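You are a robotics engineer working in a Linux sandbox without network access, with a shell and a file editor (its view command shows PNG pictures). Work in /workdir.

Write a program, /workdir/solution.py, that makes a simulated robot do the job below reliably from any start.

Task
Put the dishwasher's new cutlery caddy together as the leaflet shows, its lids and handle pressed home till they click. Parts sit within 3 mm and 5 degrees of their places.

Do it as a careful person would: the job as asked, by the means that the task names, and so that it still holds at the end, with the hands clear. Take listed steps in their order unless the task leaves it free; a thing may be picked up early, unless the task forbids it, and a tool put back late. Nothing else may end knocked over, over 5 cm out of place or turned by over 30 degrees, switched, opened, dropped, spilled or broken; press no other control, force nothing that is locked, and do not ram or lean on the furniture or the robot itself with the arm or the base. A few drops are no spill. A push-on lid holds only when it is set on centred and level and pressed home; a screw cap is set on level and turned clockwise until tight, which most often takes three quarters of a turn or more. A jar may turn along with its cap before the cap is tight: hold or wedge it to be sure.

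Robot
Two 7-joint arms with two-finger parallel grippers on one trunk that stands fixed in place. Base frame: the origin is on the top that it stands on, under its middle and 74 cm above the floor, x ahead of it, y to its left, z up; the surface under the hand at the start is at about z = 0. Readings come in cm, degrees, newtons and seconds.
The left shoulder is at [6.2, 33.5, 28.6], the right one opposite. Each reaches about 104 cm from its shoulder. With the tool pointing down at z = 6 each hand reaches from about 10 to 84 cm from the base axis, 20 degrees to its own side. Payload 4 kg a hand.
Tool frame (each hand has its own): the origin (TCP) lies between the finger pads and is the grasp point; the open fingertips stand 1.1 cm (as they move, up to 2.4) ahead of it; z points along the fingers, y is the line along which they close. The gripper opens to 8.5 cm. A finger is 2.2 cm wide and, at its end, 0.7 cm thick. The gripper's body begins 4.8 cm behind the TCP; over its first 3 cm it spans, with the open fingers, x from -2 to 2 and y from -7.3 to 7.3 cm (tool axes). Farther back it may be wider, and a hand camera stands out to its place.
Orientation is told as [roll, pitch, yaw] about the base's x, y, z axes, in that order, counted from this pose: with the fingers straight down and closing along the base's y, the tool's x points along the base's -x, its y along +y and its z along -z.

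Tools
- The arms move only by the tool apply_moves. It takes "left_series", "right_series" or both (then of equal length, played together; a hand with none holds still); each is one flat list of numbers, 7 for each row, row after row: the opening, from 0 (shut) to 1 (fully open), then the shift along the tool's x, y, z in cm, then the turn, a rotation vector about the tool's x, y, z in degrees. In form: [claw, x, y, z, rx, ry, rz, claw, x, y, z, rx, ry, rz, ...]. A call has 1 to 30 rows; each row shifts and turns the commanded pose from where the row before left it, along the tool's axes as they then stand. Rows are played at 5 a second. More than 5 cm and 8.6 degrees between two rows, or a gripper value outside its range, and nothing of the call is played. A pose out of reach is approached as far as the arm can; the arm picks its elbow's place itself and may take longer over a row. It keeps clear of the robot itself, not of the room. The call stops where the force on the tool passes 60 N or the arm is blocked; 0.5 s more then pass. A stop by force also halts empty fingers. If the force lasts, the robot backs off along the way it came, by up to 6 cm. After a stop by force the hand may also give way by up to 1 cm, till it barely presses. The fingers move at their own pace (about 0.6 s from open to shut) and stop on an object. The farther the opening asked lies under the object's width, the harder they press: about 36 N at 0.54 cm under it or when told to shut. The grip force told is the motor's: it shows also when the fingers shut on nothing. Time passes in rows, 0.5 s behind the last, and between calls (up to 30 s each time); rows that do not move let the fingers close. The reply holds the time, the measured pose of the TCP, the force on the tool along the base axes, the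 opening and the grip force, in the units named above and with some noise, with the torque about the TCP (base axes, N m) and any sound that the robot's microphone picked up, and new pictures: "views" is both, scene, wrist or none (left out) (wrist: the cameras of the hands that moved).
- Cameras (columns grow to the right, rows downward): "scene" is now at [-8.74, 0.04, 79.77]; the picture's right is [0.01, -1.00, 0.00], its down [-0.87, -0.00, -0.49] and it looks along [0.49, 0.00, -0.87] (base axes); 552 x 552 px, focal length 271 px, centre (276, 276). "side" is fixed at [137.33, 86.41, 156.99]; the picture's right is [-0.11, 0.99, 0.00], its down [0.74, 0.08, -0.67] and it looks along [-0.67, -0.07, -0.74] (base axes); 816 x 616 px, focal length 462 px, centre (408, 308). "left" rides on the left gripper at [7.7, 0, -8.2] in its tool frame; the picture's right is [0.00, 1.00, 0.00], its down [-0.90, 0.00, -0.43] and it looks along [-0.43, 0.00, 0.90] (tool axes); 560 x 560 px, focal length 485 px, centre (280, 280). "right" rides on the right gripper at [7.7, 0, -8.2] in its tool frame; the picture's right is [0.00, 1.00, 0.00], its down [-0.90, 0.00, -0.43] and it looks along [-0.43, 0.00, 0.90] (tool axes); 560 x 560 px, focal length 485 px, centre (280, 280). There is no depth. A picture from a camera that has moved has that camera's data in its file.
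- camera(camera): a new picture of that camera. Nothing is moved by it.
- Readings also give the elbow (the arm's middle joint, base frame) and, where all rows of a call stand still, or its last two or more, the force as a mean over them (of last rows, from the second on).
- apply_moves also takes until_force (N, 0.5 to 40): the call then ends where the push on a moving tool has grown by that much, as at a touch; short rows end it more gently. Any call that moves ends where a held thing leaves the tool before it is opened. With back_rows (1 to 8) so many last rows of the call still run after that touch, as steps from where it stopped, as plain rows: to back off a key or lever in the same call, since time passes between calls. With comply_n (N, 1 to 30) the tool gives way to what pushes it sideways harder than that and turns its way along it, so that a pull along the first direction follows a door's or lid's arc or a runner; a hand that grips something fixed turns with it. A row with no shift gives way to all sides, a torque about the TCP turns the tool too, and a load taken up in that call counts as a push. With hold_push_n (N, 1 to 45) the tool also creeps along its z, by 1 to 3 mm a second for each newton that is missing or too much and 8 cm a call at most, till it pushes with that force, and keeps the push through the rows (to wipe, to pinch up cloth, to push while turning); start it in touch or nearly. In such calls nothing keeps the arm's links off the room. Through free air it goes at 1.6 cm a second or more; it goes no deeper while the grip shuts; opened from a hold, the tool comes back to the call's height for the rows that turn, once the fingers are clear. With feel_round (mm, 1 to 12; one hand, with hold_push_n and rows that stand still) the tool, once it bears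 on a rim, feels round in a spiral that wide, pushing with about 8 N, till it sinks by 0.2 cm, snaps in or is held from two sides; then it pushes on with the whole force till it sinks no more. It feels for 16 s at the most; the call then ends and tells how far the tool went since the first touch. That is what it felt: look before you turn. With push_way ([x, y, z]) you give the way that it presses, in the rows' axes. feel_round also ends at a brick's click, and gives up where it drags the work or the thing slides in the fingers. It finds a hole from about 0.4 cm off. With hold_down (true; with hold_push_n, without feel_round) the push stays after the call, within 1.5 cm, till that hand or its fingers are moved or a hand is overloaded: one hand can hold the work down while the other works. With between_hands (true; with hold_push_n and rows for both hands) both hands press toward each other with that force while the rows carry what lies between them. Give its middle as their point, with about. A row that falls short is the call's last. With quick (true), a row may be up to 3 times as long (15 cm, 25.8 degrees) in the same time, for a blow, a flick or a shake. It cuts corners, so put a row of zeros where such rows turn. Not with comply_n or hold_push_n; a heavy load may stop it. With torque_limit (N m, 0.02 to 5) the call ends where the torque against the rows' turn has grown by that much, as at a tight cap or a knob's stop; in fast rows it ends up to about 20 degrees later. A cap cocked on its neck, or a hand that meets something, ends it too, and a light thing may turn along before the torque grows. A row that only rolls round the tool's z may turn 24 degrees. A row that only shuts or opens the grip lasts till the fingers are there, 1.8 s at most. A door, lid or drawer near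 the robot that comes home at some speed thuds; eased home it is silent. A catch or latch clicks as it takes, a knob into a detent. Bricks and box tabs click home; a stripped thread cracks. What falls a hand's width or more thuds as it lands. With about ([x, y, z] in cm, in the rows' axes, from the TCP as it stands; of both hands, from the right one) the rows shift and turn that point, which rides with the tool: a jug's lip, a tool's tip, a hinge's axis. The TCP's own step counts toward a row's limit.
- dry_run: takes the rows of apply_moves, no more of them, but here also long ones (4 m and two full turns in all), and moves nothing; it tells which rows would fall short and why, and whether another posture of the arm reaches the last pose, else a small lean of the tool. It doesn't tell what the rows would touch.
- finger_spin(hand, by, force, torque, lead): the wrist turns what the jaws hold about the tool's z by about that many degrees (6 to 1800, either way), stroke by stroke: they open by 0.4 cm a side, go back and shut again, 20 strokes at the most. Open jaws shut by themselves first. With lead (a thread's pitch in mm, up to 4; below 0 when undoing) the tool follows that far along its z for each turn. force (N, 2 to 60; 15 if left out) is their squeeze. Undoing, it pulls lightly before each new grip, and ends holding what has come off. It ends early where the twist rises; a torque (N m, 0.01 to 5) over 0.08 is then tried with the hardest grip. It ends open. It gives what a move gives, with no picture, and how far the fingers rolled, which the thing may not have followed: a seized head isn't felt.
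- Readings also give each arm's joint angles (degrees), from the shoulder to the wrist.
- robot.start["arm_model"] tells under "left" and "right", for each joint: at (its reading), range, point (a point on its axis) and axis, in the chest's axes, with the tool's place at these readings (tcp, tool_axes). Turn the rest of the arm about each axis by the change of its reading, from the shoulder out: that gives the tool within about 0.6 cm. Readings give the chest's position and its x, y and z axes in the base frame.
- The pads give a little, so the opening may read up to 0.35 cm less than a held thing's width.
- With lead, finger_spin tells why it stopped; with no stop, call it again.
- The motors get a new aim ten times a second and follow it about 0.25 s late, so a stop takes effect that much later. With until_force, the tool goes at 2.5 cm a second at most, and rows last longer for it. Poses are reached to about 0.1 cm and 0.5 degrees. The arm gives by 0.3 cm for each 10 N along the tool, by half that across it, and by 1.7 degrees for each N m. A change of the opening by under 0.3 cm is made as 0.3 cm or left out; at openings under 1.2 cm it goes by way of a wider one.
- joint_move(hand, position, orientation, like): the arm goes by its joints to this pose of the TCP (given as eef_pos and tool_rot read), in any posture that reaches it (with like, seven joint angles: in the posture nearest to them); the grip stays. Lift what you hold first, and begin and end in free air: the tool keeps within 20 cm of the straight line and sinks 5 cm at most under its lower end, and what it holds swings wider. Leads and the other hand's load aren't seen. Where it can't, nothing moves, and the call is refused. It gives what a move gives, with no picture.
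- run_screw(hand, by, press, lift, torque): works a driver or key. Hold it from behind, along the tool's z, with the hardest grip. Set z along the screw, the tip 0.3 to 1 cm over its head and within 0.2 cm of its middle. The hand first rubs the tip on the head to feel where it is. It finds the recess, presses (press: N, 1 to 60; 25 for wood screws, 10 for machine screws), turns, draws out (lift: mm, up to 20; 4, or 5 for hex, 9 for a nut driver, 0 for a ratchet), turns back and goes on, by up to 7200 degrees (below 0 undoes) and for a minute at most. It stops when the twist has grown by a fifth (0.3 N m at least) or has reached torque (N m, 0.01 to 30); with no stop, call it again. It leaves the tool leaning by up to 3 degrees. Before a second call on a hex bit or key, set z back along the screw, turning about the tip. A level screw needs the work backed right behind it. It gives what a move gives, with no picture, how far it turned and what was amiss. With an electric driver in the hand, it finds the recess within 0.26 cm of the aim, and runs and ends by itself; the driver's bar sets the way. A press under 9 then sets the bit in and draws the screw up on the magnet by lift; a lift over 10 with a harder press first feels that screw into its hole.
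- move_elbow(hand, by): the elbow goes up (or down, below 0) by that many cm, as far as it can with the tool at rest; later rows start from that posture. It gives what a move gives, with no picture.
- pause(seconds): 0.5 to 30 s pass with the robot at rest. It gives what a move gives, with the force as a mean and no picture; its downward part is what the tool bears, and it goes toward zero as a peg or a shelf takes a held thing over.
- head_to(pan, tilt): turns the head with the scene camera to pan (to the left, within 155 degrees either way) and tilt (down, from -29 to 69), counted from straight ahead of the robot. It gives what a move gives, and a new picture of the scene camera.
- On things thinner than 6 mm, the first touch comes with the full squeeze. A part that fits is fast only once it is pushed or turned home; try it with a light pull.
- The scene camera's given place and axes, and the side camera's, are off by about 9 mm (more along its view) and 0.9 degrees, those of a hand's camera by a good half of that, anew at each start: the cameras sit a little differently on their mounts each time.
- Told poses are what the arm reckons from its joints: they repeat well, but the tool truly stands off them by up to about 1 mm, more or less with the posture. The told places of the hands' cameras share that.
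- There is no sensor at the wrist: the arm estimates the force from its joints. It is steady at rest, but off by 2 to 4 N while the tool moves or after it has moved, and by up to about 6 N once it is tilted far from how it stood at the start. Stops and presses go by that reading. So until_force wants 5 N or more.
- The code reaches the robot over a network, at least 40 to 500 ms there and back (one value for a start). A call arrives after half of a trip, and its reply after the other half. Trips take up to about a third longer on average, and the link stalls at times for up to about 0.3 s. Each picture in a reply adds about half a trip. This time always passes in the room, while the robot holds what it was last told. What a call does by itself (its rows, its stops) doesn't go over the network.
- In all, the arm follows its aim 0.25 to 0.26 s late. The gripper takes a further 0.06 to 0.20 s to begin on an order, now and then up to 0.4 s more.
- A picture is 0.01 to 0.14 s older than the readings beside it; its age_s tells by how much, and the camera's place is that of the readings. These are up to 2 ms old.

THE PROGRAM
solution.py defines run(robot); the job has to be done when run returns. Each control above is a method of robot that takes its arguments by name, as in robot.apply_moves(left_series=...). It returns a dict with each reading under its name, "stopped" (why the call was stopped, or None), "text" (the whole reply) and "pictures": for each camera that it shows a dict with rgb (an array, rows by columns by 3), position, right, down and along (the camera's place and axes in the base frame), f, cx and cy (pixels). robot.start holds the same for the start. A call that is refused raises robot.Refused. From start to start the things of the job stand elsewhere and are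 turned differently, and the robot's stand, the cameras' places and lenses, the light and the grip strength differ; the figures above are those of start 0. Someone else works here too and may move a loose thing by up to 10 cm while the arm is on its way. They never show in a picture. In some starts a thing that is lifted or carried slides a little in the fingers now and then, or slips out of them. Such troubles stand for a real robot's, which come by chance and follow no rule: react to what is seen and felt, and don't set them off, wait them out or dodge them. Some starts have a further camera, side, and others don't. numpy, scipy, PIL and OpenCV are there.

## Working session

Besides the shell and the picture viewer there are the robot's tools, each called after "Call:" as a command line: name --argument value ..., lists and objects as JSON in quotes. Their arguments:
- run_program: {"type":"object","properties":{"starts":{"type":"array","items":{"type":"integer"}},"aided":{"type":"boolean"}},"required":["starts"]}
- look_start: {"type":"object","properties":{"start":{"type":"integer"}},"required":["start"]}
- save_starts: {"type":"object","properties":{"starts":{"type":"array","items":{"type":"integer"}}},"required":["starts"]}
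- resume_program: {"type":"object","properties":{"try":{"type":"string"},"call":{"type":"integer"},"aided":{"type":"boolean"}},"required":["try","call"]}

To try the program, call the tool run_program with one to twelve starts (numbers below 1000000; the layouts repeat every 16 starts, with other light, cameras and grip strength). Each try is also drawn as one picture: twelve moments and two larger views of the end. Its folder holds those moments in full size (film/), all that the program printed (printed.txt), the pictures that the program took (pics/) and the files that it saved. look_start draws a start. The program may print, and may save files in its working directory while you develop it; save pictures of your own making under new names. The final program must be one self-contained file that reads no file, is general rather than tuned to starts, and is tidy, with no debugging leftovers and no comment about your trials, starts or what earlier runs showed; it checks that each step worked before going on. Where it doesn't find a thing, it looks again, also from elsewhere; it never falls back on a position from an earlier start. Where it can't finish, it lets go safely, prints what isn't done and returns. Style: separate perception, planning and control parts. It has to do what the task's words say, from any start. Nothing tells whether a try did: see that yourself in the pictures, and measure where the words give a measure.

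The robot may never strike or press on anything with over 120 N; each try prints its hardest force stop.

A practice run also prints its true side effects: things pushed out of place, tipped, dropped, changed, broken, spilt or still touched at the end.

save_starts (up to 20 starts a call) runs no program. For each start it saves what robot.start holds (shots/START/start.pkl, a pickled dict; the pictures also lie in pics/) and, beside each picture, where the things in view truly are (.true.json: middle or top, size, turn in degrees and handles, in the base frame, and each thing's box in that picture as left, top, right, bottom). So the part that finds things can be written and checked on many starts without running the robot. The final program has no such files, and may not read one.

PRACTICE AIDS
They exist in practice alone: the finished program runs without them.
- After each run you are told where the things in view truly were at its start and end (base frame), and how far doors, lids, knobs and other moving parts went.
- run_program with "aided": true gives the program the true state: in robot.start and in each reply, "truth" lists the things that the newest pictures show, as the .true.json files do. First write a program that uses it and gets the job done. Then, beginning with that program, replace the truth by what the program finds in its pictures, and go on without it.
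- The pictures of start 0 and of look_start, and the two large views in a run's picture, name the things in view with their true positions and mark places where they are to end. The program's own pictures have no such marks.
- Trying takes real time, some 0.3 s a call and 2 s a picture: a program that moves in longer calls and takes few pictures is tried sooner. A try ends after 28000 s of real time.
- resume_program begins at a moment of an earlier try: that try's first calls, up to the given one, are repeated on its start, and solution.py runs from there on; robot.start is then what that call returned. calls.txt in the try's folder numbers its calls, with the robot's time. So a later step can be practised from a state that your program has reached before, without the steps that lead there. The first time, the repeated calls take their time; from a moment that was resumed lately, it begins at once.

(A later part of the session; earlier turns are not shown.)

```bash
cd /workdir; cat w/dev.py; cat w/x_a.py; cat w/x_b.py; ls runs
```

```text
import glob,pickle,json,sys,time,os
import numpy as np, cv2
from PIL import Image
np.set_printoptions(precision=3,suppress=True,linewidth=170)
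exec(compile(''.join(open(f).read() for f in sorted(glob.glob('/workdir/src/*.py'))),'/workdir/w/all.py','exec')); open('/workdir/w/all.py','w').write(''.join(open(f).read() for f in sorted(glob.glob('/workdir/src/*.py'))))
def toolpose(r,h):
    T=frame(r[h+'_eef_pos']); T[:3,:3]=Rotation.from_euler('xyz',r[h+'_tool_rot'],degrees=True).as_matrix()@np.diag([-1.,1,-1]); return T
def vec(T): return np.r_[T[:3,3],Rotation.from_matrix(T[:3,:3]).as_rotvec(degrees=True)]
def fmt(v,n=2): return '['+' '.join(f'{x:.{n}f}' for x in np.ravel(v))+']'
class Lazy(dict):
    def __missing__(s,k):
        if k=='rgb': return np.array(Image.open(s['file']).convert('RGB'))
        raise KeyError(k)
def load(run):
    """list of (name,kw,reply); pictures get their file"""
    run=glob.glob(f'/workdir/runs/{run}*')[0]; L=pickle.load(open(run+'/log.pkl','rb')); F={}
    for f in sorted(glob.glob(run+'/pics/*.png'),key=lambda f:int(os.path.basename(f).split('_')[0])): F.setdefault(f[:-4].split('_')[-1],[]).append(f)
    for n,k,r in L[::-1]:
        for c in list(r.get('pictures',{})):
            if F.get(c): r['pictures'][c]=Lazy(r['pictures'][c],file=F[c].pop())
    return L
def mkview(r,h=None,mount=np.eye(4)):
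    h=h or [c for c in r['pictures'] if c in('left','right')][0]
    if isinstance(mount,dict): mount=mount[h]
    q=r['pictures'][h]; p=dict(q,rgb=q['rgb']); R=np.column_stack([p['right'],p['down'],p['along']])@CAMERA_IN_TOOL[:3,:3].T
    p['position']=np.array(r[h+'_eef_pos'])+R@CAMERA_IN_TOOL[:3,3]
    T=toolpose(r,h); return View(p,mount,[b.grown(.15).moved(T) for b in finger_boxes(r[h+'_opening'])])
def draw(view,items,screens=(),zoom=None,size=500,label=''):
    im=view.rgb.astype(np.uint8)[...,::-1]
    al=[visible_outline(view,s,p,screens) for s,p in items]
    px=np.vstack([a[1] for a in al]) if al else np.zeros((0,2))
    H=im.shape[0]
    if zoom is None and len(px): lo,hi=px.min(0),px.max(0); c=(lo+hi)/2; w=max((hi-lo).max()*1.15,60)
    elif zoom is None or zoom=='all': c=np.array(im.shape[1::-1])/2; w=im.shape[1]
    else: c=np.array(zoom[:2]); w=zoom[2]
    k=size/w*(-1 if H==560 else 1); M=np.array([[k,0,size/2-k*c[0]],[0,k,size/2-k*c[1]]])
    o=cv2.warpAffine(np.ascontiguousarray(im),M,(size,size),flags=cv2.INTER_CUBIC)
    for (s,p),(pts,pix,n) in zip(items,al):
        off,cl=find_edges(view,s.colour,pix,n,2.5)
        for q,e,c_ in zip(pix,off,cl):
            q=q@M[:,:2].T+M[:,2]; cv2.circle(o,tuple(np.round(q*16).astype(int)),16,(0,255,0) if abs(e)<1 and c_>.4 else (255,0,255),-1,cv2.LINE_AA,4)
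    cv2.putText(o,label,(3,14),0,0.45,(0,255,255),1)
    return o
def sheet(ims,cols,out='/workdir/w/a.png'):
    ims=list(ims)
    while len(ims)%cols: ims.append(np.zeros_like(ims[0]))
    cv2.imwrite(out,np.vstack([np.hstack(ims[i:i+cols]) for i in range(0,len(ims),cols)]))
def profile_edges(view,colour,pose,a,b,side,thr=.25):
    """edges along the line a->b (part frame), averaged over +-side"""
    a,b,side=map(lambda x:np.array(x,float),(a,b,side)); n=int(np.linalg.norm(b-a)/.004); t=np.linspace(0,1,n)
    P=a+t[None,:,None]*(b-a)+np.linspace(-1,1,9)[:,None,None]*side
    pr=view.sample(view.channel(colour),view.pixels(place(pose,P))).mean(0); g=ndimage.gaussian_filter1d(pr,6,order=1)
    k=[i for i in range(1,n-1) if abs(g[i])>thr*abs(g).max() and abs(g[i])>=abs(g[i-1]) and abs(g[i])>abs(g[i+1])]
    ax=np.argmax(abs(b-a)); return ' '.join(f"{(a+t[i]*(b-a))[ax]:.3f}{'^' if g[i]>0 else 'v'}" for i in k)
def rectview(view,pose,eu,ev,ur,vr,size=500,gam=1,grid=.5):
    k=size/(ur[1]-ur[0]); u,v=np.meshgrid(ur[0]+np.arange(size)/k,vr[1]-np.arange(int((vr[1]-vr[0])*k))/k)
    q=view.pixels(place(pose,u[...,None]*np.array(eu)+v[...,None]*np.array(ev))).astype(np.float32)
    im=cv2.remap(view.rgb,q[...,0],q[...,1],cv2.INTER_CUBIC).clip(0,255); im=(255*(im/255)**gam).astype(np.uint8)[...,::-1].copy(); ov=im.copy()
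    for a in np.arange(np.ceil(ur[0]/grid)*grid,ur[1],grid):
        x=int(round((a-ur[0])*k)); cv2.line(ov,(x,0),(x,9999),(0,255,255),1); [cv2.putText(i,f'{a:g}',(x+2,12),0,.35,(255,255,0),1) for i in (im,ov)]
    for a in np.arange(np.ceil(vr[0]/grid)*grid,vr[1],grid):
        y=int(round((vr[1]-a)*k)); cv2.line(ov,(0,y),(9999,y),(0,255,255),1); [cv2.putText(i,f'{a:g}',(2,y-2),0,.35,(255,255,0),1) for i in (im,ov)]
    return cv2.addWeighted(im,.75,ov,.25,0)
def face_shape():
    o=Outline(); o.rectangle((-5.5,5.5),(-4.55,4.55),0)
    for xs,ys in (((-5.5,5.5),(0,4.55)),((-5.5,-.25),(-4.55,0)),((.25,5.5),(-4.55,0))):
        spans=[]
        for (low,high),pitch in zip((xs,ys),(1.14,1.28)):
            n=round((high-low-.7)/pitch); st=np.linspace(low+.5,high-.2,n+1); spans.append(list(zip(st[:-1],st[1:]-.3)))
        for hole in itertools.product(*spans): o.rectangle(*hole,0,spacing=.5,hole=True)
    o.rectangle((-.25,.25),(-4.55,0),0,hole=True)
    return Shape('cross face',(0,0,1),o,[],.4,(1,1,.3,2,2,5))
FACE=face_shape()
def flat(a,hand,xy,z=1.2):
    v=a.arms.view_of(hand,(*xy,z),32)
    s=scan_plane(v,FACE,frame((*xy,z)),10,np.arange(0,360,2),.15)[0]
    f=fit_pose(FACE,[v],s[1],FACE.spread,reach=3); print('flat',s[0],f.support,fmt(vec(f.pose)),[t for t in REC.truth if 'cross' in t['name']]); return f.pose
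def experiment(robot):
    a=restore(robot,STATE); b=a.bench
    part=min([p for p in b.loose if p.shape is CROSS_DIVIDER],key=lambda p:abs(p.pose[1,3]))
    h=a.pick(part,STEPS[1][1])
    spot=frame((28,24,9.9)); spot,_=placing(h.shoulder,spot,h.load.pose)
    tool=spot@inverse(h.load.pose)
    a.arms.travel(h,[shifted(tool,z=3)])
    h.lower(4,force=6); h.relax(); show(h,'stood','cross divider')
    load=h.load; h.load=None; h.set_opening(2.2); h.look(); show(h,'open','cross divider')
    h.lift(6); h.look(); show(h,'left standing','cross divider')
    h.lower(6); h.set_opening(0); h.look(); show(h,'regrip','cross divider')
    h.relax(); h.set_opening(2.2); h.lift(6); h.set_opening(0)
    # topple toward -y
    h.move([shifted(h.aim,y=2.5)]); h.move([shifted(h.aim,z=-3.5)]); h.move([shifted(h.aim,y=-4)],step=1); h.lift(10)
    P=flat(a,h,(28,19.5))
    # corner pinch on the corner nearest to the robot's right
    corners=[(sx,sy) for sx in(1,-1) for sy in (1,-1)]
    sx,sy=min(corners,key=lambda c:place(P,(5.5*c[0],4.55*c[1],0))@[1,-1,0])
    c=place(P,(5.5*sx,4.55*sy,0)); inward=P[:3,:3]@np.array([-sx,-sy,0])/2**.5
    mid=c+inward*3.6; bear=np.degrees(np.arctan2(inward[1],inward[0]))
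    tool=min((pointing_down((*mid[:2],.8+2.4+.03),bear+k) for k in(0,180)),key=lambda t:strain(h.shoulder,t))
    h.claw=1; a.arms.travel(h,[shifted(tool,z=4)]); h.claw=7.9/8.5; h.move([shifted(tool,z=1)])
    # the fingers reach less far when open
    h.lower(4,force=6); h.relax(); h.look(); show(h,'touch','cross divider')
    for o in np.arange(7.6,4.0,-.3):
        tip=lambda o:FINGER_REACH-1.3*(o/8.5)**2
        old=h.claw*8.5; h.claw=o/8.5; h.move([shifted(h.aim,z=tip(o)-tip(old))]); show(h,f'close {o:.1f} grip {REC.last[h.side+"_gripper_force"]}')
        if h.opening>o+.35: break
    h.look(); show(h,'closed','cross divider')
    try: h.lift(4); h.look(); show(h,'lifted','cross divider')
    except Trouble as e: print(e)
    h.set_opening(8); h.lift(12); h.set_opening(0)
    # friction on the table
    a.arms.travel(h,[pointing_down((18,-45,6),0)]); h.lower(5); 
    for d in ((0,1,0),(0,-1,0),(1,0,0)):
        r=robot.apply_moves(**h._series([[0]*6]*3+[[*(.3*np.array(d)),0,0,0]]*8),hold_push_n=20); print(d,r[h.side+'_force'],r[h.side+'_eef_pos'],r['stopped'])
def face_shape():
    o=Outline(); o.rectangle((-5.5,5.5),(-4.55,4.55),0)
    for xs,ys in (((-5.5,5.5),(0,4.55)),((-5.5,-.25),(-4.55,0)),((.25,5.5),(-4.55,0))):
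        spans=[]
        for (low,high),pitch in zip((xs,ys),(1.14,1.28)):
            n=round((high-low-.7)/pitch); st=np.linspace(low+.5,high-.2,n+1); spans.append(list(zip(st[:-1],st[1:]-.3)))
        for hole in itertools.product(*spans): o.rectangle(*hole,0,spacing=.5,hole=True)
    o.rectangle((-.25,.25),(-4.55,0),0,hole=True)
    return Shape('cross face',(0,0,1),o,[],.4,(1,1,.3,2,2,5))
FACE=face_shape()
def flat(a,hand,xy,z=1.2):
    v=a.arms.view_of(hand,(*xy,z),32)
    s=scan_plane(v,FACE,frame((*xy,z)),10,np.arange(0,360,2),.15)[0]
    f=fit_pose(FACE,[v],s[1],FACE.spread,reach=3); print('flat',s[0],f.support,fmt(vec(f.pose)),[t for t in REC.truth if 'cross' in t['name']]); return f.pose

tip=lambda o:FINGER_REACH-1.3*(o/8.5)**2
def pinch(a,h,mid,closing,o0,o1,tag):
    bear=np.degrees(np.arctan2(closing[1],closing[0]))+90
    tool=min((pointing_down((*mid[:2],.8+tip(o0)),bear+k) for k in(0,180)),key=lambda t:strain(h.shoulder,t))
    h.claw=o0/8.5; a.arms.travel(h,[shifted(tool,z=4)]); h.move([shifted(tool,z=1)]); h.centre(shifted(tool,z=1),(0,0,0))
    h.lower(2,force=6); h.relax(); h.move([shifted(h.aim,z=.05)]); show(h,tag+' touch','cross divider')
    for o in np.arange(o0-.35,o1,-.35):
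        old=h.claw*8.5; h.claw=o/8.5; h.move([shifted(h.aim,z=tip(o)-tip(old))]); show(h,f'close {o:.1f} grip {REC.last[h.side+"_gripper_force"]}')
        if REC.last[h.side+"_gripper_force"]>12: break
    h.look(); show(h,'closed','cross divider')
    try: h.lift(4); h.look(); show(h,'lifted','cross divider'); h.lower(4.5)
    except Trouble as e: print(e)
    h.set_opening(o0); h.lift(12)
def experiment(robot):
    a=restore(robot,STATE); b=a.bench; h=a.arms.hands[1]
    b.loose.remove(min([p for p in b.loose if p.shape is CROSS_DIVIDER],key=lambda p:abs(p.pose[1,3])))
    P=flat(a,h,(28,19.5))
    sx,sy=min([(sx,sy) for sx in(1,-1) for sy in (1,-1)],key=lambda c:place(P,(5.5*c[0],4.55*c[1],0))@[1,-1,0])
    c=place(P,(5.5*sx,4.55*sy,0)); inward=P[:3,:3]@np.array([-sx,-sy,0])/2**.5
    pinch(a,h,c+inward*1.8,np.cross(inward,UP),6.6,4.0,'corner')
    P=flat(a,h,(28,19.5))
    for al in (30,):
        u=np.array([sx*np.cos(np.radians(al)),np.sin(np.radians(al)),0]); v=np.array([-sx*u[1],abs(u[0]),0])
        a0=np.array([.25*sx,-4.55,0]); w=5.25/abs(u[0])
        mid=a0+u*w/2-v*(1.1-.2)
        pinch(a,h,place(P,mid),P[:3,:3]@u,w+1.1,w-1.2,'slot')
    P=flat(a,h,(28,19.5))
    h.claw=0; a.arms.travel(h,[pointing_down((38,20,14),0)]); h.lower(12)
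    for d in ((0,1,0),(0,-1,0),(1,0,0)):
        r=robot.apply_moves(**h._series([[0]*6]*3+[[*(.2*np.array(d)),0,0,0]]*8),hold_push_n=20); print(d,r[h.side+'_force'],r[h.side+'_eef_pos'],r['stopped'])
002_start0
003_start0
004_start0
005_start0
006_start1
007_start1
008_start1
009_start3
009_start4
010_start0
010_start11
010_start13
010_start14
010_start15
010_start2
010_start3
010_start4
010_start5
010_start6
010_start8
010_start9
011_start1
012_start0
012_start1
012_start2
012_start4
012_start5
012_start7
013_start0
014_start4
015_start0
016_start16
016_start18
016_start20
016_start21
017_start17
017_start19
017_start22
017_start23
017_start24
017_start25
017_start26
017_start27
017_start28
017_start29
017_start30
017_start31
018_start25
019_start25
```

View /workdir/start0/pics/000_scene.png

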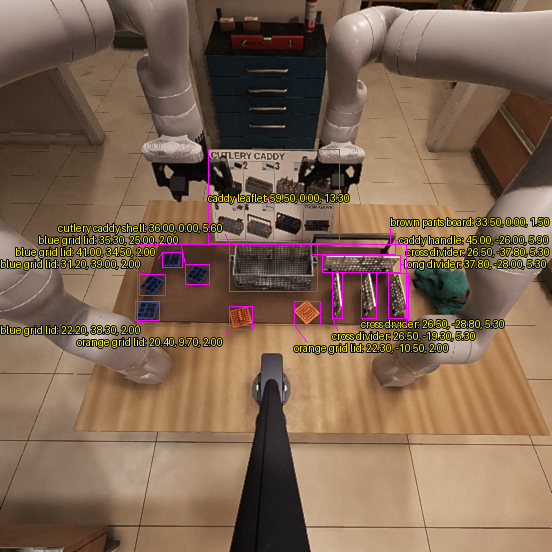

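```bash
cd /workdir; cat runs/01[67]*/trace.txt | grep "lift(4.0)" | sed -E 's/.*o=([-0-9.]+).*true \[[^,]*, [^,]*, ([0-9.]+)\].*/\1/' | sort -n | uniq -c | tr '\n' ';'; echo; cat runs/017*/trace.txt | grep "opening(0.0)" | sed -E 's/.*o=([-0-9.]+).*/\1/' | sort -n | uniq -c | tr '\n' ';'; echo; grep -h "slipped" runs/01[2-7]*/trace.txt | sort | uniq -c; grep -h "left the tool" runs/017*/trace.txt | cut -c1-250; python3 -c "import mujoco" 2>&1 | tail -1; python3 --version
```

```text
      4 0.38;      4 0.39;     38 0.4;     12 0.41;      4 0.42;     24 0.47;     32 0.48;     10 0.49;      1 1.55;      6 1.56;      1 1.57;
     45 0.0;      4 0.38;      4 0.39;     27 0.4;      8 0.41;      4 0.42;     18 0.47;     24 0.48;      3 0.49;      3 0.52;      1 1.55;      4 1.56;
      1     raise Dropped("the part slipped out of the fingers")
      1 <run_path>.Dropped: the part slipped out of the fingers
      1 Trouble: the blue lid slipped out of the fingers
      3 Trouble: the cross divider slipped out of the fingers
   !! 180 405.5 stopped in row 10 (right hand): the held thing left the tool; the commanded pose is now the measured one {'heard': 'thud'}
   !! 130 275.1 stopped in row 3 (right hand): the held thing left the tool; the commanded pose is now the measured one {}
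   !! 128 252.2 stopped in row 10 (right hand): the held thing left the tool; the commanded pose is now the measured one {'heard': 'thud'}
Python 3.13.15
```

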